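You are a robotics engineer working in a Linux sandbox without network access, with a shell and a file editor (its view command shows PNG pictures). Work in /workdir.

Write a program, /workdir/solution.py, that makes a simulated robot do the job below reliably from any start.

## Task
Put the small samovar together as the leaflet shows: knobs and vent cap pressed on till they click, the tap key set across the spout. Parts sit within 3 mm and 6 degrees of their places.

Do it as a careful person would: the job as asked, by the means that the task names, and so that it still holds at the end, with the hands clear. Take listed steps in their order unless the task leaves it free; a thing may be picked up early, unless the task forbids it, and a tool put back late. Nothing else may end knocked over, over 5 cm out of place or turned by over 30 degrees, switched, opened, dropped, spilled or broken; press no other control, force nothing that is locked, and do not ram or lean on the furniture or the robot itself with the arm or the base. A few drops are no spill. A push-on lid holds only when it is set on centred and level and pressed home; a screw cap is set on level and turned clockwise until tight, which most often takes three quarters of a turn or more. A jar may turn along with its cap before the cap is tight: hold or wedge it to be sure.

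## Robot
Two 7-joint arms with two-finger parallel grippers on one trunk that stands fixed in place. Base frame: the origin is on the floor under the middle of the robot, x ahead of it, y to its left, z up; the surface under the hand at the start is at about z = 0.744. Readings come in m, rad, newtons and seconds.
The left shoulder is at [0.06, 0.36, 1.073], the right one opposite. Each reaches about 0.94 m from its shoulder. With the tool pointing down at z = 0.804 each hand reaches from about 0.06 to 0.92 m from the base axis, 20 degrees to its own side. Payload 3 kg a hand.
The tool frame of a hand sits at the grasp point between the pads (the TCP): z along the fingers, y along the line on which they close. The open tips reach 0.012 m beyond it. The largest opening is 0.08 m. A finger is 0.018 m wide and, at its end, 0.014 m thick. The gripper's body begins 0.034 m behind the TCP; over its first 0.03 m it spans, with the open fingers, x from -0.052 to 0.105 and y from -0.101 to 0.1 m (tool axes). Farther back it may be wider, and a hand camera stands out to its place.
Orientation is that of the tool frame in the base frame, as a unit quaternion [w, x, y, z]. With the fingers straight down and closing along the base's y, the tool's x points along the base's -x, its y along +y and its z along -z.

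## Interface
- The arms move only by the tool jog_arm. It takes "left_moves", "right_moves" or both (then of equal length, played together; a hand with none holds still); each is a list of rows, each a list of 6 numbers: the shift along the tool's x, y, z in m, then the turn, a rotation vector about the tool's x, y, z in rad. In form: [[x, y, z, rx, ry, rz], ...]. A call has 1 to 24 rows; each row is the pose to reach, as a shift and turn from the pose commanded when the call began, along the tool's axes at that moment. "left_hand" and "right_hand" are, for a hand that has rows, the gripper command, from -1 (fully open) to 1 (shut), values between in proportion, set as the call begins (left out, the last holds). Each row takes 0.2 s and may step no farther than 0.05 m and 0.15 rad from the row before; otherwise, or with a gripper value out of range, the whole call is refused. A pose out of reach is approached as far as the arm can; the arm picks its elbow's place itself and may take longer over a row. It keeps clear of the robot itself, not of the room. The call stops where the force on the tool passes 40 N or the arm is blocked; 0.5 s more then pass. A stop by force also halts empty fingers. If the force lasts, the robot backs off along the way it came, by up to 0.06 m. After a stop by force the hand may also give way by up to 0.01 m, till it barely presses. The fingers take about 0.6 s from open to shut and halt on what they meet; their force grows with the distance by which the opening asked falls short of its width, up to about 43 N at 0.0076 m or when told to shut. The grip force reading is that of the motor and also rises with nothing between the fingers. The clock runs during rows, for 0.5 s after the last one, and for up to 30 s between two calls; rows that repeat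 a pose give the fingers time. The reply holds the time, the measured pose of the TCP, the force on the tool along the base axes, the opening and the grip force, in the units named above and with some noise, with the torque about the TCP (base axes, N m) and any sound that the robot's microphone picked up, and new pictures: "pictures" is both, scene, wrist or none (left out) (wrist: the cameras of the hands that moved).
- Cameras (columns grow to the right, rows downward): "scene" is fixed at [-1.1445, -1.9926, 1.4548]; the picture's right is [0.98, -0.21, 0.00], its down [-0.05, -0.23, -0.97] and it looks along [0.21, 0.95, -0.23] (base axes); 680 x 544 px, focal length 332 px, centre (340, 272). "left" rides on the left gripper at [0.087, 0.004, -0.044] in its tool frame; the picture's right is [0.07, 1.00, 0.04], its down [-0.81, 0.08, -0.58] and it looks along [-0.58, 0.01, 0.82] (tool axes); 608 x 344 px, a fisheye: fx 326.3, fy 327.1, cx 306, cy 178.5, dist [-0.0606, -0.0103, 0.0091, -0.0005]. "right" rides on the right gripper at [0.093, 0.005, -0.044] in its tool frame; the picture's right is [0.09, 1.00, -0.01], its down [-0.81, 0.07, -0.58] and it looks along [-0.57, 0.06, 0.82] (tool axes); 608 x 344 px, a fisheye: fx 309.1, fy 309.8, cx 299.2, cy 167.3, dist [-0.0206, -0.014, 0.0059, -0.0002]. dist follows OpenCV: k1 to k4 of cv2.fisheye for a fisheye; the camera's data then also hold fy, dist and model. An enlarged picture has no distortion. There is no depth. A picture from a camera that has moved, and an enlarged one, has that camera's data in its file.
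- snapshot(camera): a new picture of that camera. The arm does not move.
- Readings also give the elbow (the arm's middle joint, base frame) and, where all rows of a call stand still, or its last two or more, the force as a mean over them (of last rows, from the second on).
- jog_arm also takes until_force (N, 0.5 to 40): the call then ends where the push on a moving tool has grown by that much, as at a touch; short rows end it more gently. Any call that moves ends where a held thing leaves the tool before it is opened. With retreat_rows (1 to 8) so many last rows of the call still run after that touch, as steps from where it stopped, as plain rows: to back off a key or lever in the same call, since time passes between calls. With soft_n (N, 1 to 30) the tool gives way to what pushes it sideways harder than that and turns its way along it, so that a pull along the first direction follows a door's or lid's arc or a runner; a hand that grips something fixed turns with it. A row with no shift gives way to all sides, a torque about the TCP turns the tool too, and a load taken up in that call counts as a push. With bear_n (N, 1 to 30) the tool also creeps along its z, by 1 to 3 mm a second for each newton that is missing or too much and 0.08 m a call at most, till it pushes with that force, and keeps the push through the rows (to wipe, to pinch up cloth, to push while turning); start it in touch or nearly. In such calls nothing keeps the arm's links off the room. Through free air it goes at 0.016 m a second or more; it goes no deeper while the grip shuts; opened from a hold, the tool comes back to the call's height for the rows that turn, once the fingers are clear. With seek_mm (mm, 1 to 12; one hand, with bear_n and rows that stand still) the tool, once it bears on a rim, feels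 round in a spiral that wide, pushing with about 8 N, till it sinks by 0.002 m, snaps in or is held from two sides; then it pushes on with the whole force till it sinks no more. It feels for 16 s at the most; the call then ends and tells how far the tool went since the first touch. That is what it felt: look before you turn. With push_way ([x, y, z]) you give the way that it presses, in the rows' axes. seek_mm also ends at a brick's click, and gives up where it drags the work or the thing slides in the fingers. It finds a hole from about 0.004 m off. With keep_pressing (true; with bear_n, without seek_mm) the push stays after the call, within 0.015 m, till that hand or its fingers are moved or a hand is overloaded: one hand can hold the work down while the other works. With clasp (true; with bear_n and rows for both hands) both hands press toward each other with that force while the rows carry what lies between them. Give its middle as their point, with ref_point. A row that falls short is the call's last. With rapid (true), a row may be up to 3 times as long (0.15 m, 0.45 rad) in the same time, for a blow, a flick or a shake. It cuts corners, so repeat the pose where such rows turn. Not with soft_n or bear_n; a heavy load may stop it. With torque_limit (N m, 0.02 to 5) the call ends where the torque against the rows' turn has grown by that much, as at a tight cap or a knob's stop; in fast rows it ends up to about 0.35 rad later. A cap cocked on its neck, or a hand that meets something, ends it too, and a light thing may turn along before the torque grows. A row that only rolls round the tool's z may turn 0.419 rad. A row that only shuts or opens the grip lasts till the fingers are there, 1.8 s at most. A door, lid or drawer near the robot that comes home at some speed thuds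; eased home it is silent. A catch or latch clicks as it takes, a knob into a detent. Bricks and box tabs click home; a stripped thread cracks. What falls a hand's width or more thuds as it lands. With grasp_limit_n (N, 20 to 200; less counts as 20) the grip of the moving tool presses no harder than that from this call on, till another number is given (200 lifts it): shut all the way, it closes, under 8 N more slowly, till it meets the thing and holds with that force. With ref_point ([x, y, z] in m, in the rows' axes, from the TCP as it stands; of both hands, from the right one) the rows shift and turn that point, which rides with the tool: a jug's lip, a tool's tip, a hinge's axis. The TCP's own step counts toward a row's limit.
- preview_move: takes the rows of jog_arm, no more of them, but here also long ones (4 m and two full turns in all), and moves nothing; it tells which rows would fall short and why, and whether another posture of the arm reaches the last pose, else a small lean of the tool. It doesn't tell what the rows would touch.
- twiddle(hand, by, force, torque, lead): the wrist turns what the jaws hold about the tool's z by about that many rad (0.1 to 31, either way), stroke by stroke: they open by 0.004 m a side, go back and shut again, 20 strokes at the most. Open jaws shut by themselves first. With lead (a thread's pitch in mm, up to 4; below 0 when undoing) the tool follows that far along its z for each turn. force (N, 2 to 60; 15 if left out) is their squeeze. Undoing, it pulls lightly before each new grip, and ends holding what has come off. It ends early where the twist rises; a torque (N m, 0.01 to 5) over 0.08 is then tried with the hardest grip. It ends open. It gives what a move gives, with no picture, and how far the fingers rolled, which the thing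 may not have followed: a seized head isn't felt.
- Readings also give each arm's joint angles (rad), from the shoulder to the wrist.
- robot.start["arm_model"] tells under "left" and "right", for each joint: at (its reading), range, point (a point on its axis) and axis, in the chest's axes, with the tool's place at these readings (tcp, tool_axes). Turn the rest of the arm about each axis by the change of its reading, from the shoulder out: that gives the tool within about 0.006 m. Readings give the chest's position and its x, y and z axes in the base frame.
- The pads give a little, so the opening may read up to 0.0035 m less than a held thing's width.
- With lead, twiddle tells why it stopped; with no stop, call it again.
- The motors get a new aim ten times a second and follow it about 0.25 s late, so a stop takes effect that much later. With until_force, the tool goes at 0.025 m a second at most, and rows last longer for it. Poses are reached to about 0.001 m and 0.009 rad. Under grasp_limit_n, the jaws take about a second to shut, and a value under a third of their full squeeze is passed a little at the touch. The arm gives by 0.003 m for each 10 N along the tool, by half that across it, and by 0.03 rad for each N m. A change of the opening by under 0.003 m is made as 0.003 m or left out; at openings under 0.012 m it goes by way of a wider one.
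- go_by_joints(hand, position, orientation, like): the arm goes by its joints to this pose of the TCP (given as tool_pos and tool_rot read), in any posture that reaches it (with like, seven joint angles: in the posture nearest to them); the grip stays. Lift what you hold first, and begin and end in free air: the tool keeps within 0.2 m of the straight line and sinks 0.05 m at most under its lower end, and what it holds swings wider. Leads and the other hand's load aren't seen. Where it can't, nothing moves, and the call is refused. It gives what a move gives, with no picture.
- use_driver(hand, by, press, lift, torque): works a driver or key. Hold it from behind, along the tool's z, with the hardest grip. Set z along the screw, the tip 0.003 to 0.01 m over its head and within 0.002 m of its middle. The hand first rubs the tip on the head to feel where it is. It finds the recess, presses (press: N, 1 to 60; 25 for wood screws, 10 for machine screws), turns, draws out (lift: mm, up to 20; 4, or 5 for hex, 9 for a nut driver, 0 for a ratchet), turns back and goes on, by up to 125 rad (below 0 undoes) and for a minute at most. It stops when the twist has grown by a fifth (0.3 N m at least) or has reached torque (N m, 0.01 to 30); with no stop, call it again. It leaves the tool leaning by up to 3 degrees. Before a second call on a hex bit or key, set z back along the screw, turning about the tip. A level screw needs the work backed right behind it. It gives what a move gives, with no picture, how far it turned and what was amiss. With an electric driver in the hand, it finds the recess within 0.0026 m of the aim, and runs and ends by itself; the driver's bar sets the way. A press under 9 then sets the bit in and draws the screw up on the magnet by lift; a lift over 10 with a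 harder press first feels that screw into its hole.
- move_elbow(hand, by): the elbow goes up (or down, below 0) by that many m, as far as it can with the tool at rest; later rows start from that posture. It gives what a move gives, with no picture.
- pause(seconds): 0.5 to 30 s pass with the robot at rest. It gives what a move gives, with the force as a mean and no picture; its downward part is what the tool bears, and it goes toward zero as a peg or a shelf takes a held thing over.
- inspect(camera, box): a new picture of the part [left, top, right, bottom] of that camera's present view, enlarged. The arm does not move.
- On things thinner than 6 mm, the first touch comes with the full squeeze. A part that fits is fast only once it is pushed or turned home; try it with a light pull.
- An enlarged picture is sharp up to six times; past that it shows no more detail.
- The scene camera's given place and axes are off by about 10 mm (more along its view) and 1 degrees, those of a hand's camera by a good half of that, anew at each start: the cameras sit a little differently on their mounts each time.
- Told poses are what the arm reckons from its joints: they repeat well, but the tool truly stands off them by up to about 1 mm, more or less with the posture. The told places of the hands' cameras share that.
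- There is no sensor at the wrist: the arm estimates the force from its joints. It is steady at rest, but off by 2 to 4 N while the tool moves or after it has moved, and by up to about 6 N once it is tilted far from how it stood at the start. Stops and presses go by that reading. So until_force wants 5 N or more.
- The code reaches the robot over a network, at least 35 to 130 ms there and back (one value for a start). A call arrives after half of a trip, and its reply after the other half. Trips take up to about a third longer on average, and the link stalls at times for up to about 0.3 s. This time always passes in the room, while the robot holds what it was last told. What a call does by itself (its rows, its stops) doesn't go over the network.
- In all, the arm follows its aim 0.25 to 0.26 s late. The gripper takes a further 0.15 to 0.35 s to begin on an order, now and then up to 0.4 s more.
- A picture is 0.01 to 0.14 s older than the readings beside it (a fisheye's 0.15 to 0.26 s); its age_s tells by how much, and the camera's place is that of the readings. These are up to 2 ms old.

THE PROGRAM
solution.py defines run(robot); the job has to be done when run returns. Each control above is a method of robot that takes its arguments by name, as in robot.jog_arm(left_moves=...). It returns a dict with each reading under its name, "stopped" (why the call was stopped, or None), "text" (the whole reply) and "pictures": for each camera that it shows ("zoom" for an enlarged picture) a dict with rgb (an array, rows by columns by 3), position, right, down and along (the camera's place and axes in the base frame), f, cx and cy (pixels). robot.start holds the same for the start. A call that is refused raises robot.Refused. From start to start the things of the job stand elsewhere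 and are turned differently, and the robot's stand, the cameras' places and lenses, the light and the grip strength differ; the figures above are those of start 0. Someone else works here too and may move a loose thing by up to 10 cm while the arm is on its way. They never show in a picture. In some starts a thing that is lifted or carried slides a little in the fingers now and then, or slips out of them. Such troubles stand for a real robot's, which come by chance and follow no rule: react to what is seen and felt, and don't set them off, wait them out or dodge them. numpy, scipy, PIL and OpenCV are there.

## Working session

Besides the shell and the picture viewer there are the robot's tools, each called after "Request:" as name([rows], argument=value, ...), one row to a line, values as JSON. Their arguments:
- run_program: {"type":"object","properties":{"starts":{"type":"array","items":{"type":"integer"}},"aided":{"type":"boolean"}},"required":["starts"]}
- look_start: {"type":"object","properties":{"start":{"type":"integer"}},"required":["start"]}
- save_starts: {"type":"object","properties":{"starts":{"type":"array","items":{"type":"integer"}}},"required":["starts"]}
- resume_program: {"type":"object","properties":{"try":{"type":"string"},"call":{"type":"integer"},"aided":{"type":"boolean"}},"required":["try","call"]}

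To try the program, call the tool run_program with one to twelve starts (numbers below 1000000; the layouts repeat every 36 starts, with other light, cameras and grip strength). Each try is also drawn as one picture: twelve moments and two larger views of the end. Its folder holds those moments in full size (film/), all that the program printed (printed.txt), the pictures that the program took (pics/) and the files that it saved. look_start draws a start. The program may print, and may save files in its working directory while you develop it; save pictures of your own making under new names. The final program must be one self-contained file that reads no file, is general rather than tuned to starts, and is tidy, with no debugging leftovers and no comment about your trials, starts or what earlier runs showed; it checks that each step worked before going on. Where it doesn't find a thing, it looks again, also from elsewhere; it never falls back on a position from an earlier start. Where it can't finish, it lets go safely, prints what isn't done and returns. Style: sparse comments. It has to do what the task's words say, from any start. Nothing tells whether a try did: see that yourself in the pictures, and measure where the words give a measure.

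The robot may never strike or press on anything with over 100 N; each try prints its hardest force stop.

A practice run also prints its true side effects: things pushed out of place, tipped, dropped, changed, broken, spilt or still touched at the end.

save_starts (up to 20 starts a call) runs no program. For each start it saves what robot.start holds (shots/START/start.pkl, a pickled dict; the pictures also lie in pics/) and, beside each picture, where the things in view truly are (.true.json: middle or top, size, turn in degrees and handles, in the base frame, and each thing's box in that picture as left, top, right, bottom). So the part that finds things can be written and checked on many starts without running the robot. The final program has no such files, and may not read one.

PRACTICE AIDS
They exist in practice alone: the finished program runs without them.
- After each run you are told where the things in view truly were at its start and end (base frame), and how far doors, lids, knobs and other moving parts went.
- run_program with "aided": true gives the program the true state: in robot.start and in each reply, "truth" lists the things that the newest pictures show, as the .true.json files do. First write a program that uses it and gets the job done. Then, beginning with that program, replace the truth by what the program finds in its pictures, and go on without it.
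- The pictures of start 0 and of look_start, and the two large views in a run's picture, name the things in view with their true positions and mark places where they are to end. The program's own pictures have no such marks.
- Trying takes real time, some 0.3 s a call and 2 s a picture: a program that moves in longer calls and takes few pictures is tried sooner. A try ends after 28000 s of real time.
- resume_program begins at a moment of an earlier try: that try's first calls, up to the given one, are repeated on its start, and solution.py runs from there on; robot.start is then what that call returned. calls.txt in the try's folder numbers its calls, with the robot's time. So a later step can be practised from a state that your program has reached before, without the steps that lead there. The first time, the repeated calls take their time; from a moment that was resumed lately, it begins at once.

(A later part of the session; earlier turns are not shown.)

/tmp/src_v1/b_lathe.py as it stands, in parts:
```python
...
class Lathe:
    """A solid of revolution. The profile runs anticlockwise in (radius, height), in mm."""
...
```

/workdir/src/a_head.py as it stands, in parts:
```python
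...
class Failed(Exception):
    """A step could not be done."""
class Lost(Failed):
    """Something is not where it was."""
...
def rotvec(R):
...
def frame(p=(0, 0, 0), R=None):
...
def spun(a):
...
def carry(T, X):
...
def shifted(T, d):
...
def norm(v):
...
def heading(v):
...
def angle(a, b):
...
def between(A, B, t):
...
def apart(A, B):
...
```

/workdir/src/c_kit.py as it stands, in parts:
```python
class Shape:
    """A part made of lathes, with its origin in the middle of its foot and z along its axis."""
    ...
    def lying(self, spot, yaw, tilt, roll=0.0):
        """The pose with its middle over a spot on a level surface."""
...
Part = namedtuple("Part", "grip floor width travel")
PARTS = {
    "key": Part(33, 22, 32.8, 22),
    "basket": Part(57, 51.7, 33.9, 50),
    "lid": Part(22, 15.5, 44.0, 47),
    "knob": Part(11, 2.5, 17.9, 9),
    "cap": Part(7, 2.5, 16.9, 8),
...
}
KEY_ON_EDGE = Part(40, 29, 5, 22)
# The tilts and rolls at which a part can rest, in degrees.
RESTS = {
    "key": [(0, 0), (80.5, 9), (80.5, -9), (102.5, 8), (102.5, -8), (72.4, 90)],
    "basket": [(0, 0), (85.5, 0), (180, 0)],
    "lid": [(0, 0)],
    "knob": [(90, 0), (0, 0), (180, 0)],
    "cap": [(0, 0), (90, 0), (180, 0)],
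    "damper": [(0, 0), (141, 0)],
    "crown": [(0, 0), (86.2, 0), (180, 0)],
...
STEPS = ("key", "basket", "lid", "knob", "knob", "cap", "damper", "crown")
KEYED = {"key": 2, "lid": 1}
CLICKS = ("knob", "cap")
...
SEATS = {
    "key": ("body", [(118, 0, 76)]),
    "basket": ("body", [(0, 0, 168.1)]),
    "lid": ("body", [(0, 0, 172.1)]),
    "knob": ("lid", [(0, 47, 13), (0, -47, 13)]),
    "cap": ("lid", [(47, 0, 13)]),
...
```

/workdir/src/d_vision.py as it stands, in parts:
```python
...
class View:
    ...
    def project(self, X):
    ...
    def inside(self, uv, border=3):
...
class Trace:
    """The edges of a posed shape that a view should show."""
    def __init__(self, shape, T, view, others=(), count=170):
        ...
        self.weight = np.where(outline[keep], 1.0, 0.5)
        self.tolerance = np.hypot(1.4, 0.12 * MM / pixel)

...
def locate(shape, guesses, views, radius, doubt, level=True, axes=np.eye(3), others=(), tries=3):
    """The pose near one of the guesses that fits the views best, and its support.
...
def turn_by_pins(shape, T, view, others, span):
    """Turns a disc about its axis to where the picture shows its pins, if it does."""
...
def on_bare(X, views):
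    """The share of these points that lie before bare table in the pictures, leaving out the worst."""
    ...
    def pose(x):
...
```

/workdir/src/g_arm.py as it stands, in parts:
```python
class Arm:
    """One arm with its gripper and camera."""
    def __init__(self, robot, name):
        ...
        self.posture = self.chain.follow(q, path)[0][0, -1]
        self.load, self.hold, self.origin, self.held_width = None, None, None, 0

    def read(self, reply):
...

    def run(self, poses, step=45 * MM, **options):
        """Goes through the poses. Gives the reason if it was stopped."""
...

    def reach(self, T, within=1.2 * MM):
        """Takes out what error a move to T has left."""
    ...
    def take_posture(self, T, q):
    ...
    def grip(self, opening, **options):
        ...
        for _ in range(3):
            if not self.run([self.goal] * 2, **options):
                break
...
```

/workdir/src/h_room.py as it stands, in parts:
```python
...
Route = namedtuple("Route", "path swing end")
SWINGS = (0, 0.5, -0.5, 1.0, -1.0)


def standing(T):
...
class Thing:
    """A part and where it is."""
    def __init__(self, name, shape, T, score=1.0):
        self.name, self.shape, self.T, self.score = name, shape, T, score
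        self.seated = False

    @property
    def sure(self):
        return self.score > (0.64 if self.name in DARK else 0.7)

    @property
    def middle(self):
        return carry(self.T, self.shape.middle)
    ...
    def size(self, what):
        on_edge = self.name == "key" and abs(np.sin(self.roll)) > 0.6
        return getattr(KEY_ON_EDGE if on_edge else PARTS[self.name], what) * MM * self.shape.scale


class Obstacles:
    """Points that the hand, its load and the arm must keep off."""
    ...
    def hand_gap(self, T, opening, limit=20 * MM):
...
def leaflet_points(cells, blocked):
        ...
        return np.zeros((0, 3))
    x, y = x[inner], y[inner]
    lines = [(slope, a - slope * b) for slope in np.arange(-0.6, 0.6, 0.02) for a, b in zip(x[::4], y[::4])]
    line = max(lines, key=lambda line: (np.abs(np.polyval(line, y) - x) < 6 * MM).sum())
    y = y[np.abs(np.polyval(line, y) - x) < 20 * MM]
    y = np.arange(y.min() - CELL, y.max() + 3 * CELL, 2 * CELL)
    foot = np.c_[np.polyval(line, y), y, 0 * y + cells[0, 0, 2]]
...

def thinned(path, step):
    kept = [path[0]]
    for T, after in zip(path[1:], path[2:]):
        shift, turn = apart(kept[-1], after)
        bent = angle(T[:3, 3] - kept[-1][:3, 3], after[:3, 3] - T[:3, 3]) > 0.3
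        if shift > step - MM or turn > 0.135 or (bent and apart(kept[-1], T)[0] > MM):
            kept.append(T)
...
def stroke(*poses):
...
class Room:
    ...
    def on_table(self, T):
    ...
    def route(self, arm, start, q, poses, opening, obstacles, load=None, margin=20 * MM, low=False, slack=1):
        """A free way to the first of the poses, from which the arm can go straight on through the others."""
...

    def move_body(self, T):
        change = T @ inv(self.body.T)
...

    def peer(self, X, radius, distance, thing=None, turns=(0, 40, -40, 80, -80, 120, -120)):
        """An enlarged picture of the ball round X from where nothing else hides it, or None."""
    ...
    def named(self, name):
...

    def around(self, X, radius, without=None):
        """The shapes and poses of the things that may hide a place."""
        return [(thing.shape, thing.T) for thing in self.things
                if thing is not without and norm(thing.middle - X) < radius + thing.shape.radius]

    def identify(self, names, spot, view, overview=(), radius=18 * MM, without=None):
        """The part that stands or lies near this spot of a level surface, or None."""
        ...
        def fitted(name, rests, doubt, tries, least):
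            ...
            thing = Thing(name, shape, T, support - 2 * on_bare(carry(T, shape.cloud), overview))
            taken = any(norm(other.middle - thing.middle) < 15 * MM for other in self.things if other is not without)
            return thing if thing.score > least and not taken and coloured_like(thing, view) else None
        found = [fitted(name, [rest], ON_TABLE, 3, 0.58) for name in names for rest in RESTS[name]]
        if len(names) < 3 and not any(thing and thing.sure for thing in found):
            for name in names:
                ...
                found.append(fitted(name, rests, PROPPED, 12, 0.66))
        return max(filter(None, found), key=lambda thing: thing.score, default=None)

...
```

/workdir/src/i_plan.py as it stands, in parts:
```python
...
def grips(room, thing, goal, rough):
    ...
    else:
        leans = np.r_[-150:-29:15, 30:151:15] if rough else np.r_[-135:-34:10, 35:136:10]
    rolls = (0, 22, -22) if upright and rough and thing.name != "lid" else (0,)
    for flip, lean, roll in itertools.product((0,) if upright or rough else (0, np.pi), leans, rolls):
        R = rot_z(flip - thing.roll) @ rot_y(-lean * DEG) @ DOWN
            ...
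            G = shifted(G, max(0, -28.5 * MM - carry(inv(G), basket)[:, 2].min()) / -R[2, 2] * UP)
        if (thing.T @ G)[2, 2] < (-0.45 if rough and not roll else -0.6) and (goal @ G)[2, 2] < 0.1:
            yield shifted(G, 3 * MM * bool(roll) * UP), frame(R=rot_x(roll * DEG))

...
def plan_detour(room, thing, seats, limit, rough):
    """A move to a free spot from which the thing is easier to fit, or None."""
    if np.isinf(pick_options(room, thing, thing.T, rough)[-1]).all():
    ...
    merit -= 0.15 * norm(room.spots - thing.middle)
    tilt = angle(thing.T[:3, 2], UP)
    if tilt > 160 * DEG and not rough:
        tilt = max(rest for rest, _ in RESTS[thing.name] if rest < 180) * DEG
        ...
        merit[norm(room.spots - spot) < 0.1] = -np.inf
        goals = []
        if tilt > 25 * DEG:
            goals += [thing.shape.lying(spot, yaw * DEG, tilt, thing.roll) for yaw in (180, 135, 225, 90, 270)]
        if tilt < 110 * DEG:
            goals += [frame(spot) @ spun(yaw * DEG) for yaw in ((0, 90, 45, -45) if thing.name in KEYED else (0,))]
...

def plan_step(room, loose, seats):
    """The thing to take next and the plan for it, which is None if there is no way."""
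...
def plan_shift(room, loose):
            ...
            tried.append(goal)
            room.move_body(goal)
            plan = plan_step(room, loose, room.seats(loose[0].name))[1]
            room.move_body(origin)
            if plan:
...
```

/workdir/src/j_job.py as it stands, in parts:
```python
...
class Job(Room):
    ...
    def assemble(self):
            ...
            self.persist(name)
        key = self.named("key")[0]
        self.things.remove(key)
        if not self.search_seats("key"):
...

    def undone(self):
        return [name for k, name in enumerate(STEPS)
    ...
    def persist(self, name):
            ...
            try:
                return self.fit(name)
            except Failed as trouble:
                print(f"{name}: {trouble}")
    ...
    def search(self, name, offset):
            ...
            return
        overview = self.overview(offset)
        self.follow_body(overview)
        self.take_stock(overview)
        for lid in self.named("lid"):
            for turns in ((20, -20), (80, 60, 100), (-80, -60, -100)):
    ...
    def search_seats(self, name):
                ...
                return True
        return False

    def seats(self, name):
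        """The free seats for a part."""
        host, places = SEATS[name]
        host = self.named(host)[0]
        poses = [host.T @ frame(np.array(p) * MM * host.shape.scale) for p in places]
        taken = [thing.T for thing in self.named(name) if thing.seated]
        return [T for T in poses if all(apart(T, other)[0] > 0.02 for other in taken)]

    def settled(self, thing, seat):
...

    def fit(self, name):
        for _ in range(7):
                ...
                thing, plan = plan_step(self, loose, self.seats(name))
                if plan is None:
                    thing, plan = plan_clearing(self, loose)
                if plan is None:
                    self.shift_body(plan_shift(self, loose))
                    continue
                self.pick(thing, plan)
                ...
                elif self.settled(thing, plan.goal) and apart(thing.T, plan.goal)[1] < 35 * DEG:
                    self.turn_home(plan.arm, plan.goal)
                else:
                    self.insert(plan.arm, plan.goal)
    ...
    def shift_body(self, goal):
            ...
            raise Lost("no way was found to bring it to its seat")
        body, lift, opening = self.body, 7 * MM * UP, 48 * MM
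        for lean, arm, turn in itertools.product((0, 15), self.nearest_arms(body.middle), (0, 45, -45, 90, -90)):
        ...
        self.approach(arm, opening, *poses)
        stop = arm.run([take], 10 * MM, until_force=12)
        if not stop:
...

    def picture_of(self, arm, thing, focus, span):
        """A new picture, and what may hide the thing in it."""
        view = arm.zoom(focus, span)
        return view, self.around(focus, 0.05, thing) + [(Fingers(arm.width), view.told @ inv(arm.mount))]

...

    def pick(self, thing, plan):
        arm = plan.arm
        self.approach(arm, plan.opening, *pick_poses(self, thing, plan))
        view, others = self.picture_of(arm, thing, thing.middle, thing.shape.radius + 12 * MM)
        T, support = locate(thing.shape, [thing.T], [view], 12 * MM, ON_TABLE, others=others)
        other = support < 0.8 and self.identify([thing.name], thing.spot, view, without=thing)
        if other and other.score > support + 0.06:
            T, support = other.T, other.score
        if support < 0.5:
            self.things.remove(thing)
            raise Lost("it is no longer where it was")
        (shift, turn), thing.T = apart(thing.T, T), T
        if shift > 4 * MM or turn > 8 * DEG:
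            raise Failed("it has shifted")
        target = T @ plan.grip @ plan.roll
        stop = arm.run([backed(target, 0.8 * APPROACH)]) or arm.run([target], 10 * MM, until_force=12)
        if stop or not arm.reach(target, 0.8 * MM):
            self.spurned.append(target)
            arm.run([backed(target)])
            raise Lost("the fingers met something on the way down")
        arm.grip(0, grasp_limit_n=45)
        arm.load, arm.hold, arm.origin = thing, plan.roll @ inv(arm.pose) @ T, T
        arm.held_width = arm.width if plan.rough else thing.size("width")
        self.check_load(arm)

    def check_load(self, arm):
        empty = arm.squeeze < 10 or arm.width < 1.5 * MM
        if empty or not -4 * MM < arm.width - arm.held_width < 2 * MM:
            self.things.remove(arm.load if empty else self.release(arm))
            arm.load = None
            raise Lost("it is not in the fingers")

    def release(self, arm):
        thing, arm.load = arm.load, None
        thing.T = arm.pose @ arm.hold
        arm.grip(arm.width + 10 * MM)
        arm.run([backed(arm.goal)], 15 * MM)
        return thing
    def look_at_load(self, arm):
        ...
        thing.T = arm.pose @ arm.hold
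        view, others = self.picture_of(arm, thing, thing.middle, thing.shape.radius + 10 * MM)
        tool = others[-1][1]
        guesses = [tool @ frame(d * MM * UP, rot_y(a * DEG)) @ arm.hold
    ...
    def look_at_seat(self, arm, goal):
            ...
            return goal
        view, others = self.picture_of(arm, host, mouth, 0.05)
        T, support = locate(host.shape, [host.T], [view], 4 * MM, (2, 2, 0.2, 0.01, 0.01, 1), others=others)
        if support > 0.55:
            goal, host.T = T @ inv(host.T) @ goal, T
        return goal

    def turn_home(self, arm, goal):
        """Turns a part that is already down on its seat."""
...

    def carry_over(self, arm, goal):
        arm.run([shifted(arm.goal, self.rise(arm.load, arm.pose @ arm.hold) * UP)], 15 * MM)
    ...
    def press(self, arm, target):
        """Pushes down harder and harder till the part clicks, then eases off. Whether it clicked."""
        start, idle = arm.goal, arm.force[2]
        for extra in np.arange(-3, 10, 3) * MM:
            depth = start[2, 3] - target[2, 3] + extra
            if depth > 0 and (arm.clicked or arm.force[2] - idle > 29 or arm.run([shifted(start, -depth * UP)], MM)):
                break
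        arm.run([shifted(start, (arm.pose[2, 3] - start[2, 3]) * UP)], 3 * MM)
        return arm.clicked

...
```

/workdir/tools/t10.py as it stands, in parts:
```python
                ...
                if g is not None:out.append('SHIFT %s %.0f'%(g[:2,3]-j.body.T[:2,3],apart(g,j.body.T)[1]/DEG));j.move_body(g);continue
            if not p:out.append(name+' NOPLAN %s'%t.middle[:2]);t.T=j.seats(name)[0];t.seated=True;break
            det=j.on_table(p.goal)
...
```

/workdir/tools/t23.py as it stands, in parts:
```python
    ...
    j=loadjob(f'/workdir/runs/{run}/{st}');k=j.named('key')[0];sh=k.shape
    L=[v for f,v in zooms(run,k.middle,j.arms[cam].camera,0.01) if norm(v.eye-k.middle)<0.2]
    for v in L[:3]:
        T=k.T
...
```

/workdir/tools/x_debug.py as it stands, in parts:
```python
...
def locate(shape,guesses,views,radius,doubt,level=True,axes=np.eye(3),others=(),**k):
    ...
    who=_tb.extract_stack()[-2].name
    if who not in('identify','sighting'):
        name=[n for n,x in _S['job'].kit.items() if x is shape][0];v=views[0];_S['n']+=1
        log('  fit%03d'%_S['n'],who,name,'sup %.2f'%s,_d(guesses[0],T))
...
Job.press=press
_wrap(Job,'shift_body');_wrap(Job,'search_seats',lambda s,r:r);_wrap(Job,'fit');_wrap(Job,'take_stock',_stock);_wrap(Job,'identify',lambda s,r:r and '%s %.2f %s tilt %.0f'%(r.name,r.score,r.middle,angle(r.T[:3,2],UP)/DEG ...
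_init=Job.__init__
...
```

View /workdir/view/a.png

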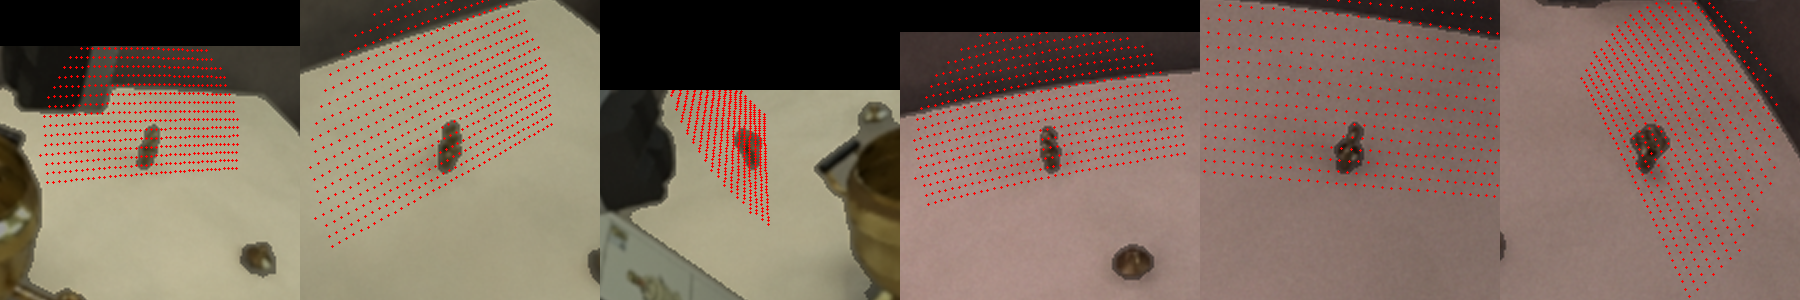

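```bash
cd /workdir/tools && sed -i 's/camera,0.01) if norm(v.eye-k.middle)<0.2/camera,0.03) if norm(v.eye-k.middle)<0.25/' t23.py && head -10 t23.py > t23b.py && sed -i 's/^    for v in L\[:3\]/    print(k.middle,len(L))\n    for v in L[:3]/' t23b.py && python t23b.py; ls ../runs/015_start4/pics | grep zoom.json | sed -n '30,34p'; ls ../runs/015_start4/pics | tail -2
```

```text
[0.4631 0.0131 0.7455] 1
0.34 106.08177396484075 -5.893654072661562 -0.003327560229311799
[ 0.4782 -0.1045  0.7455] 1
0.72 99.27341111216407 -28.40272576671809 -0.0025180846323616946
214_zoom.json
219_zoom.json
224_zoom.json
225_zoom.json
227_zoom.json
569_zoom.json
569_zoom.png
```

```bash
cd /workdir/tools && cat > t23b.py <<'E'
from t18 import *
run='015_start4'
for st,cam in(('state196.pkl',0),('state316.pkl',1)):
    j=loadjob(f'/workdir/runs/{run}/{st}');k=j.named('key')[0];sh=k.shape
    L=[v for f,v in zooms(run,k.middle,j.arms[cam].camera,0.3) if norm(v.eye-k.middle)<0.2 and v.inside(v.project(k.middle),200)]
    for v in L[:3]:
        T=k.T
        for _ in range(3):T,s=locate(sh,[T@spun(a*DEG) for a in(-16,-8,0,8,16)],[v],2*MM,PROPPED)
        print(round(s,2),angle(T[:3,2],UP)/DEG,Thing('key',sh,T).roll/DEG,carry(T,sh.corners)[:,2].min()-j.table)
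E
python t23b.py
```

```text
0.37 107.02299952897243 -1.607948028782769 -0.0006854329479173416
0.84 99.48282268898363 -15.97107424107412 -1.580121061983686e-05
0.84 99.54911345694951 -15.962596988688146 2.4249378466567606e-05
0.87 99.48011033740151 -12.428688712003247 -0.000571730095451195
```

```bash
cd /workdir/tools && grep -h "look_at_seat\|look_at_load\|look_at_result" ../runs/01[345]*/log.txt | awk '{k=$4" "$5; n[k]++; if(!(k in m)||$7<m[k])m[k]=$7; if($7<0.6)l[k]++} END{for(k in m)print k,n[k],m[k],l[k]}' | sort | tr '\n' ';'; python - <<'E'
from ed import *
span('src/g_arm.py','    def run(self','    def reach(','''    def run(self, poses, step=45 * MM, strained=False, **options):
        """Goes through the poses, slowly where it is among the things. Gives the reason if it was stopped."""
        rows = []
        for A, B in zip([self.goal] + list(poses), poses):
            n = int(max(apart(A, B)[0] / step, row_count(A, B))) + 1
            rows += [between(A, B, (k + 1) / n) for k in range(n)]
        for batch in (rows[k:k + 24] for k in range(0, len(rows), 24)):
            steps = [inv(self.goal) @ T for T in batch]
            options[f"{self.name}_moves"] = [np.r_[T[:3, 3], rotvec(T[:3, :3])].tolist() for T in steps]
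            reply = self.robot.jog_arm(**options)
            self.read(reply)
            self.goal = batch[-1]
            shift, turn = apart(self.goal, self.pose)
            if reply["stopped"] or (not strained and (shift > 1.5 * MM or turn > DEG)):
                self.goal = frame(self.pose[:3, 3], (self.pose if turn > DEG else self.goal)[:3, :3])
            if reply["stopped"]:
                return reply["stopped"]
        return None

''')
sub('src/g_arm.py','class Arm:','''def row_count(A, B):
    """How many rows a straight move takes at a safe speed."""
    shift, turn = apart(A, B)
    if min(A[2, 3], B[2, 3]) > TABLE_GUESS + 0.34:
        return max(shift / (45 * MM), turn / 0.14)
    return max(shift / (24 * MM), (A[2, 3] - B[2, 3]) / (12 * MM), turn / 0.09)


class Arm:''','if not self.run([self.goal] * 2, **options):','if not self.run([self.goal] * 2, strained=True, **options):')
sub('src/h_room.py','''def thinned(path, step):
    kept = [path[0]]
    for T, after in zip(path[1:], path[2:]):
        shift, turn = apart(kept[-1], after)
''','''def thinned(path):
    kept = [path[0]]
    for T, after in zip(path[1:], path[2:]):
''','if shift > step - MM or turn > 0.135 or (bent','if row_count(kept[-1], after) > 0.98 or (bent',
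'''            return False

        def travel(path, step=(32 if arm.load else 45) * MM):
            return arm.run(thinned(path, step), step)

        if route.swing is None:
            stop = travel(route.path)
        else:
            stop = travel(route.path[:-8]) or arm.take_posture(arm.goal, route.swing) or travel(route.path[-9:])
''','''            return False
        if route.swing is None:
            stop = arm.run(thinned(route.path))
        else:
            stop = (arm.run(thinned(route.path[:-8])) or arm.take_posture(arm.goal, route.swing)
                    or arm.run(thinned(route.path[-9:])))
''','''    x, y = x[inner], y[inner]
    lines = [(slope, a - slope * b) for slope in np.arange(-0.6, 0.6, 0.02) for a, b in zip(x[::4], y[::4])]
    line = max(lines, key=lambda line: (np.abs(np.polyval(line, y) - x) < 6 * MM).sum())
    y = y[np.abs(np.polyval(line, y) - x) < 20 * MM]
''','''    lines = [(slope, a - slope * b) for slope in np.arange(-0.6, 0.6, 0.02) for a, b in np.c_[x, y][inner][::4]]
    line = max(lines, key=lambda line: (np.abs(np.polyval(line, y) - x)[inner] < 6 * MM).sum())
    behind = x - np.polyval(line, y)
    stretches = ndimage.label(behind < 20 * MM)[0] * (behind > -20 * MM)
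    y = y[stretches == 1 + np.bincount(stretches)[1:].argmax()]
''','''        self.seated = False
''','''        self.seated, self.evidence = False, 0.0
''','''            taken = any(norm(other.middle''','''            thing.evidence = (thing.score - 0.5) * Trace(shape, T, view, others).length
            taken = any(norm(other.middle''','max(filter(None, found), key=lambda thing: thing.score, default=None)','max(filter(None, found), key=lambda thing: (thing.sure, thing.evidence), default=None)')
span('src/h_room.py','    def move_body(self','    def peer(self','''    def riders(self, host):
        return [thing for thing in self.things[1:] if thing.seated and SEATS[thing.name][0] == host.name]

    def move(self, thing, T):
        """Notes a new pose for a thing and all that sits on it."""
        for rider in self.riders(thing):
            self.move(rider, T @ inv(thing.T) @ rider.T)
        thing.T = T

    def outline(self, host):
        """A thing's shape together with what has clicked onto it, and those parts."""
        riders = [thing for thing in self.riders(host) if thing.name in CLICKS]
        lathes = [Lathe(thing.shape.lathes[0].a / MM, carry(inv(host.T), thing.T[:3, 3]) / host.shape.scale / MM)
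                  for thing in riders]
        return Shape(host.shape.lathes + lathes, host.shape.scale, host.shape.pinned), riders

    def follow_body(self, overview=()):
        """Measures anew where the body stands and how its lid is turned. False if it isn't seen there."""
        body = self.body
        if on_bare(body.cloud, overview) > 0.02:
            guesses = [body.T @ spun(a * DEG) for a in range(0, 360, 6)]
            for radius in (0.22, 0.04):
                T = locate(body.shape, guesses, overview, radius, (200, 200) + ON_TABLE[2:])[0]
                guesses = [T @ inv(guesses[0]) @ guess for guess in guesses]
            self.move(body, T)
            self.survey(overview)
        view = self.peer(body.middle, 0.14, 0.36, body)
        if view is None:
            return False
        guesses = [body.T @ spun(a * DEG) for a in range(-20, 21, 4)]
        T, support = locate(body.shape, guesses, [view], 25 * MM, ON_TABLE, others=self.around(body.middle, 0.1, body))
        if support < 0.5:
            return False
        self.move(body, T)
        for lid in set(self.named("lid")) & set(self.riders(body)):
            shape, riders = self.outline(lid)
            others = self.around(lid.middle, 0.1, lid, *riders)
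            self.move(lid, turn_by_pins(shape, lid.T, view, others, 40))
        return True

''')
sub('src/h_room.py','''    def around(self, X, radius, without=None):''','''    def around(self, X, radius, *without):''','if thing is not without and norm(thing.middle - X)','if thing not in without and norm(thing.middle - X)')
sub('src/d_vision.py','''        self.tolerance =''','''        self.length = self.weight.sum() * step
        self.tolerance =''')
sub('src/c_kit.py','[(0, 0), (80.5, 9), (80.5, -9), (102.5, 8), (102.5, -8), (72.4, 90)]','[(0, 0), (80.5, 12), (80.5, -12), (99.5, 15), (99.5, -15), (72.4, 90)]',
'KEY_ON_EDGE = Part(40, 29, 5, 22)\n','''KEY_ON_EDGE = Part(40, 29, 5, 22)
UPENDED = {
    "basket": Part(12, -50, 26.6, 0),
    "knob": Part(11, -50, 17.9, 0),
    "cap": Part(6, -50, 16.9, 0),
    "damper": Part(8, -50, 33.9, 0),
    "crown": Part(9, -50, 51.6, 0),
}
''','"damper": [(0, 0), (141, 0)]','"damper": [(0, 0), (141, 0), (180, 0)]')
sub('src/h_room.py','''        on_edge = self.name == "key" and abs(np.sin(self.roll)) > 0.6
        return getattr(KEY_ON_EDGE if on_edge else PARTS[self.name], what) * MM * self.shape.scale
''','''        part = PARTS[self.name]
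        if self.name == "key" and abs(np.sin(self.roll)) > 0.6:
            part = KEY_ON_EDGE
        elif self.tilt > TOPSY:
            part = UPENDED.get(self.name, part)
        return getattr(part, what) * MM * self.shape.scale
''','''    @property
    def roll(self):''','''    @property
    def tilt(self):
        return angle(self.T[:3, 2], UP)

    @property
    def roll(self):''','SWINGS = (0, 0.5, -0.5, 1.0, -1.0)\n','SWINGS = (0, 0.5, -0.5, 1.0, -1.0)\nTOPSY = 115 * DEG\n')
sub('src/i_plan.py','''        leans = np.r_[-150:-29:15, 30:151:15] if rough else np.r_[-135:-34:10, 35:136:10]
''','''        leans = thing.tilt / DEG + (np.arange(-60, 61, 15) if rough else np.arange(-55, 56, 5))
        leans = np.r_[leans, -leans]
''','''        if (thing.T @ G)[2, 2] < (-0.45 if rough and not roll else -0.6) and (goal @ G)[2, 2] < 0.1:
''','''        steep = (thing.T @ G)[2, 2] < (-0.45 if rough and not roll else -0.6) and (goal @ G)[2, 2] < 0.1
        if steep and itself.hand_gap(G, thing.opening) > MM:
''','''    for flip, lean, roll in itertools.product((0,) if upright or rough else (0, np.pi), leans, rolls):''','''    itself = Obstacles(thing.shape.cloud, -1)
    for flip, lean, roll in itertools.product((0,) if upright else (0, np.pi), leans, rolls):''',
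'room.move_body(goal)','room.move(body, goal)','room.move_body(origin)','room.move(body, origin)')
span('src/i_plan.py','    tilt = angle(thing.T[:3, 2], UP)\n','def plan_step(','''    tilt = thing.tilt
    for _ in range(6):
        if not np.isfinite(merit.max(initial=-np.inf)):
            break
        spot = room.spots[merit.argmax()]
        merit[norm(room.spots - spot) < 0.1] = -np.inf
        goals = []
        for slope in (tilt - 75 * DEG, tilt)[:1 + rough] if tilt > TOPSY else (tilt,) * (tilt > 25 * DEG):
            goals += [thing.shape.lying(spot, yaw * DEG, slope, thing.roll) for yaw in (180, 135, 225, 90, 270)]
        if tilt < TOPSY:
            goals += [frame(spot) @ spun(yaw * DEG) for yaw in ((0, 90, 45, -45) if thing.name in KEYED else (0,))]
        for goal in goals:
            now, thing.T = thing.T, goal
            onward = tilt > TOPSY or not seats or any(plan_move(room, thing, seat, limit) for seat in seats)
            thing.T = now
            plan = onward and plan_move(room, thing, goal, rough=rough)
            if plan:
                return plan
    return None


''')
sub('src/i_plan.py','''        goals = []
        for slope in (tilt - 75 * DEG, tilt)[:1 + rough] if tilt > TOPSY else (tilt,) * (tilt > 25 * DEG):
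            goals += [thing.shape.lying(spot, yaw * DEG, slope, thing.roll) for yaw in (180, 135, 225, 90, 270)]
''','''        goals = [thing.shape.lying(spot, yaw * DEG, slope, thing.roll)
                 for slope in slopes for yaw in (180, 135, 225, 90, 270)]
''','''    tilt = thing.tilt
''','''    tilt = thing.tilt
    slopes = [tilt - 75 * DEG] if tilt > TOPSY else []
    if tilt > 25 * DEG and (rough or tilt < TOPSY):
        slopes.append(tilt)
''','"""A move to a free spot from which the thing is easier to fit, or None."""','"""A move to a free spot from which the thing is easier to fit, or None. What is upside down gets tipped over."""')

sub('src/j_job.py','''        key = self.named("key")[0]
''','''        self.square_lid()
        key = self.named("key")[0]
''','''    def undone(self):''','''    def square_lid(self):
        """Turns the lid back by a knob if the later steps have turned it."""
        lid = self.named("lid")[0]
        for attempt in range(4):
            self.follow_body()
            off = heading((inv(lid.T) @ self.body.T)[:, 0])
            if abs(off) < 3.5 * DEG:
                return
            knob = self.named("knob")[attempt % 2]
            plan = plan_move(self, knob, knob.T)
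            with contextlib.suppress(Failed):
                if plan:
                    self.approach(plan.arm, plan.opening, *pick_poses(self, knob, plan))
                    self.grasp(knob, plan)
                    self.swivel(plan.arm, lid.T, off)
        raise Failed("the lid's vent does not face the spout")

    def undone(self):''','''        overview = self.overview(offset)
        self.follow_body(overview)
        self.take_stock(overview)
''','''        for aside in (0, 0.03, -0.03):
            overview = self.overview(offset + aside)
            if self.follow_body(overview):
                break
        else:
            raise Failed("the body is no longer to be seen")
        self.take_stock(overview)
''','''            try:
                return self.fit(name)''','''            try:
                return self.fit(name, attempt > 0)''','    def fit(self, name):','    def fit(self, name, may_clear):',
'''                if plan is None:
                    thing, plan = plan_clearing(self, loose)
                if plan is None:
                    self.shift_body(plan_shift(self, loose))
''','''                if plan is None and may_clear:
                    thing, plan = plan_clearing(self, loose)
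                if plan is None:
                    self.shift_body(plan_shift(self, loose) if may_clear else None)
''','''                    self.turn_home(plan.arm, plan.goal)
''','''                    self.swivel(plan.arm, thing.T, heading((inv(thing.T) @ plan.goal)[:, 0]))
                    thing.T = plan.goal
                    self.look_at_result(plan.arm, thing)
''','''    def picture_of(self, arm, thing, focus, span):''','''    def picture_of(self, arm, focus, span, *things):''','"""A new picture, and what may hide the thing in it."""','"""A new picture, and what may hide the things in it."""','self.around(focus, 0.05, thing)','self.around(focus, 0.05, *things)',
'''        view, others = self.picture_of(arm, thing, thing.middle, thing.shape.radius + 10 * MM)
        tool''','''        view, others = self.picture_of(arm, thing.middle, thing.shape.radius + 10 * MM, thing)
        tool''','''        view, others = self.picture_of(arm, thing, thing.middle, thing.shape.radius + 10 * MM)
        guesses''','''        view, others = self.picture_of(arm, thing.middle, thing.shape.radius + 10 * MM, thing)
        guesses''','''        view, others = self.picture_of(arm, host, mouth, 0.05)
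        T, support = locate(host.shape, [host.T], [view], 4 * MM, (2, 2, 0.2, 0.01, 0.01, 1), others=others)
        if support > 0.55:
            goal, host.T = T @ inv(host.T) @ goal, T
''','''        shape, riders = self.outline(host)
        view, others = self.picture_of(arm, mouth, 0.05, host, *riders)
        T, support = locate(shape, [host.T], [view], 4 * MM, (2, 2, 0.2, 0.01, 0.01, 1), others=others)
        if support < 0.3 and Trace(shape, T, view, others).length > 0.08:
            raise Lost("its seat is not where it was")
        if support > 0.55:
            goal = T @ inv(host.T) @ goal
            self.move(host, T)
''','''        for extra in np.arange(-3, 10, 3) * MM:
            depth = start[2, 3] - target[2, 3] + extra
            if depth > 0 and (arm.clicked or arm.force[2] - idle > 29 or arm.run([shifted(start, -depth * UP)], MM)):
                break
        arm.run([shifted(start, (arm.pose[2, 3] - start[2, 3]) * UP)], 3 * MM)
''','''        for _ in range(12):
            push = arm.force[2] - idle
            if arm.clicked or push > 30 or arm.pose[2, 3] < target[2, 3] - 3 * MM:
                break
            if arm.run([shifted(arm.goal, -(3 if push < 12 else 1.5) * MM * UP)], MM, strained=True):
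                break
        arm.run([frame(arm.pose[:3, 3], arm.goal[:3, :3])], 3 * MM, strained=True)
''','start, idle = arm.goal, arm.force[2]','idle = arm.force[2]',
'''        thing.T = arm.pose @ arm.hold
        arm.grip(arm.width + 10 * MM)
''','''        arm.grip(max(arm.width + 10 * MM, arm.free_opening))
''')
span('src/j_job.py','        stop = arm.run([take], 10 * MM, until_force=12)','    def picture_of(','''        moved = not arm.run([take], 10 * MM, until_force=12)
        if moved:
            arm.grip(0, grasp_limit_n=45)
            moved = abs(arm.width - 34 * MM * body.shape.scale) < 3 * MM and self.heave(arm, put)
            arm.grip(opening)
        arm.run([backed(arm.goal)], 15 * MM)
        if moved:
            self.move(body, goal)
        if not moved or not self.follow_body():
            raise Lost("the body did not get to its new place")

    def heave(self, arm, put):
        """Carries the gripped body just clear of the table for as long as the arm bears its weight."""
        level, idle = arm.goal[2, 3], arm.force[2]
        for _ in range(8):
            if arm.pose[2, 3] < level + 6 * MM:
                arm.run([shifted(arm.goal, 3 * MM * UP)] * 3, strained=True)
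        weight = idle - arm.force[2]
        borne = weight > 8
        for T in stroke(arm.goal, shifted(put, (arm.goal[2, 3] - level) * UP))[1:]:
            borne = borne and not arm.run([T], 6 * MM, strained=True) and idle - arm.force[2] > 0.6 * weight
        arm.run([shifted(arm.goal, (level - arm.goal[2, 3]) * UP)], 2 * MM, strained=True)
        return borne

''')
span('src/j_job.py','    def pick(self','    def check_load(','''    def pick(self, thing, plan):
        arm = plan.arm
        self.approach(arm, plan.opening, *pick_poses(self, thing, plan))
        view, others = self.picture_of(arm, thing.middle, thing.shape.radius + 12 * MM, thing)
        T, support = locate(thing.shape, [thing.T], [view], 12 * MM, ON_TABLE, others=others)
        other = self.identify([thing.name], thing.spot, view, without=thing, thorough=support < 0.65)
        if other and other.evidence > 1.25 * (support - 0.5) * Trace(thing.shape, T, view, others[:-1]).length:
            T, support = other.T, other.score
        if support < 0.5:
            self.things.remove(thing)
            raise Lost("it is no longer where it was")
        (shift, turn), thing.T = apart(thing.T, T), T
        if shift > 4 * MM or turn > 8 * DEG:
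            raise Failed("it has shifted")
        self.grasp(thing, plan)
        self.check_load(arm)

    def grasp(self, thing, plan):
        arm, target = plan.arm, thing.T @ plan.grip @ plan.roll
        stop = arm.run([backed(target, 0.8 * APPROACH)]) or arm.run([target], 10 * MM, until_force=12)
        if stop or not arm.reach(target, 0.8 * MM):
            self.spurned.append(target)
            arm.run([backed(target)])
            raise Lost("the fingers met something on the way down")
        if thing.name == "key" and carry(thing.T, thing.size("grip") * UP)[2] < self.table + 9 * MM:
            arm.run([shifted(arm.goal, -2.2 * MM * UP)], MM, strained=True)
        arm.grip(0, grasp_limit_n=45)
        arm.load, arm.hold, arm.origin = thing, plan.roll @ inv(arm.pose) @ thing.T, thing.T
        arm.held_width, arm.free_opening = arm.width if plan.rough else thing.size("width"), plan.opening

''')
span('src/j_job.py','    def turn_home(self','    def carry_over(','''    def swivel(self, arm, axis, by):
        """Turns what the hand grips about a pose's z, without lifting it, and lets go."""
        arm.run([axis @ spun(a) @ inv(axis) @ arm.goal for a in np.linspace(0, by, 8)], until_force=12)
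        self.release(arm)

''')
sub('src/g_arm.py','self.load, self.hold, self.origin, self.held_width = None, None, None, 0','self.load, self.hold, self.origin = None, None, None\n        self.held_width, self.free_opening = 0, 0')
sub('src/j_job.py','body, lift, opening = self.body, 7 * MM * UP, 48 * MM','body, lift, opening = self.body, 15 * MM * UP, 48 * MM')
sub('src/h_room.py','radius=18 * MM, without=None):','radius=18 * MM, without=None, thorough=True):','if len(names) < 3 and not any','if thorough and len(names) < 3 and not any')
sub('tools/x_debug.py',"who not in('identify','sighting')","who not in('identify','sighting','fitted')","[n for n,x in _S['job'].kit.items() if x is shape][0]","[n for n,x in _S['job'].kit.items() if x.lathes[0] is shape.lathes[0]][0]",
"_wrap(Job,'shift_body');","_wrap(Job,'shift_body');_wrap(Job,'heave',lambda s,r:r);_wrap(Job,'swivel');_wrap(Job,'follow_body',lambda s,r:'%s lid %s'%(r,[round(heading((inv(s.body.T)@t.T)[:,0])/DEG,1) for t in s.named('lid')]));")
E
grep -n "arm.hold\|\.release(" ../src/j_job.py | cut -c1-140 | head -0
cat > t26.py <<'E'
from lib import *
rng=np.random.default_rng(int(sys.argv[1]))
for f in sys.argv[2:]:
  for name in PARTS:
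    for tilt,roll in RESTS[name]:
        if tilt==0 or roll<0 or (name,tilt)==('knob',90):continue
        j=loadjob(f'/workdir/runs/{f}/state.pkl');out=[];t0=time.time()
        for n in STEPS[:STEPS.index(name)]:
            t=[t for t in j.named(n) if not t.seated][0];t.T=j.seats(n)[0];t.seated=True
        j.things=[t for t in j.things if t not in j.named(name)[1:]]
        t=j.named(name)[0];t.T=t.shape.lying(t.spot,rng.uniform(0,6.28),tilt*DEG,roll*DEG)
        for k in range(5):
            t,p=plan_step(j,[t],j.seats(name))
            if not p:out.append('NOPLAN %s'%t.middle[:2]);break
            det=j.on_table(p.goal)
            out.append('%s %s %.0f %.0f/%.0f>%.0f'%('ROUGH' if p.rough else 'det' if det else '',p.arm.name[0],p.cost,angle((t.T@p.grip)[:3,2],-UP)/DEG,angle((p.goal@p.grip)[:3,2],-UP)/DEG,angle(p.goal[:3,2],UP)/DEG))
            was=t.tilt;t.T=p.goal
            if not det:break
            if was>TOPSY and t.tilt<TOPSY:t.T=t.shape.lying(t.spot,heading(t.T[:,2]),0 if name=='damper' else [r for r,_ in RESTS[name] if 80<r<95][0]*DEG)
        print(f[-6:],name,tilt,'%.0fs'%(time.time()-t0),'; '.join(out),flush=True)
E
export OMP_NUM_THREADS=1; (python t26.py 0 015_start0 > /tmp/a.txt 2>&1 &  python t26.py 1 015_start5 > /tmp/b.txt 2>&1; wait); cat /tmp/a.txt /tmp/b.txt
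```

```text
1492, in 1  1;goal)  1  1;look_at_load basket 13 0.78 ;look_at_load cap 40 0.47 18;look_at_load crown 10 0.82 ;look_at_load damper 8 0.73 ;look_at_load key 17 0.71 ;look_at_load knob 38 0.27 2;look_at_load lid 13 0.78 ;look_at_result basket 9 0.81 ;look_at_result crown 7 0.70 ;look_at_result damper 7 0.75 ;look_at_result key 9 0.70 ;look_at_result knob 4 0.35 1;look_at_result lid 9 0.72 ;look_at_seat basket 8 0.84 ;look_at_seat body 35 0.58 1;look_at_seat lid 49 0.15 4;start0 key 80.5 0s  r 3 25/56>0
start0 key 99.5 1s  r 5 15/84>0
start0 key 72.4 3s det r 8 5/67>0;  l 1 30/30>0
start0 basket 85.5 1s  r 3 35/51>0
start0 basket 180 9s det l 1 35/40>105;  r 4 15/71>0
start0 knob 180 10s det r 2 25/50>105;  r 6 15/75>0
start0 cap 90 1s  r 5 25/65>0
start0 cap 180 8s det l 2 25/50>105;  r 5 15/75>0
start0 damper 141 1s det l 6 50/25>66;  r 0 0/0>0
start0 damper 180 9s det l 2 25/50>105;  r 0 0/0>0
start0 crown 86.2 2s  r 6 20/66>0
start0 crown 180 10s det r 2 35/40>105;  r 2 35/51>0
start5 key 80.5 2s det r 0 15/15>81;  l 4 10/71>0
start5 key 99.5 2s det r 1 5/5>99;  l 7 45/55>0
start5 key 72.4 3s det r 7 25/47>0;  l 2 30/30>0
start5 basket 85.5 1s  r 6 15/71>0
start5 basket 180 9s det r 2 45/30>105;  l 3 30/56>0
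start5 knob 180 15s det r 7 50/25>105;  r 4 25/65>0
start5 cap 90 7s det l 4 10/10>90;  l 6 5/85>0
start5 cap 180 15s det l 8 50/25>105;  r 5 25/65>0
start5 damper 141 4s det l 2 25/50>66;  l 0 0/0>0
start5 damper 180 12s det l 4 50/25>105;  l 0 0/0>0
start5 crown 86.2 2s  r 5 10/76>0
start5 crown 180 11s det l 2 40/35>105;  l 3 35/51>0
```

```bash
cd /workdir && ls && wc -l src/*.py && ls tools && grep -n "move_body" -r src tools
```

```text
pics
runs
shots
solution.py
src
start0
tools
view
  117 src/a_head.py
   96 src/b_lathe.py
  120 src/c_kit.py
  328 src/d_vision.py
  143 src/f_kin.py
  131 src/g_arm.py
  453 src/h_room.py
  230 src/i_plan.py
  417 src/j_job.py
 2035 total
P0.pkl
P1.pkl
base0.py
build.py
caps.pkl
e_stock.py
ed.py
exp.py
fitgeo.py
geo.py
lathe_old.py
lib.py
lids.pkl
mkstates.py
montage.py
states
t1.py
t10.py
t11.py
t12.py
t12b.py
t13.py
t14.py
t15.py
t16.py
t17.py
t18.py
t19.py
t2.py
t20.py
t21.py
t22.py
t23.py
t23b.py
t24.py
t25.py
t26.py
t3.py
t4.py
t5.py
t6.py
t7.py
t8.py
t9.py
x_debug.py
x_stock.py
x_survey.py
tools/t10.py:15:                if g is not None:out.append('SHIFT %s %.0f'%(g[:2,3]-j.body.T[:2,3],apart(g,j.body.T)[1]/DEG));j.move_body(g);continue
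```

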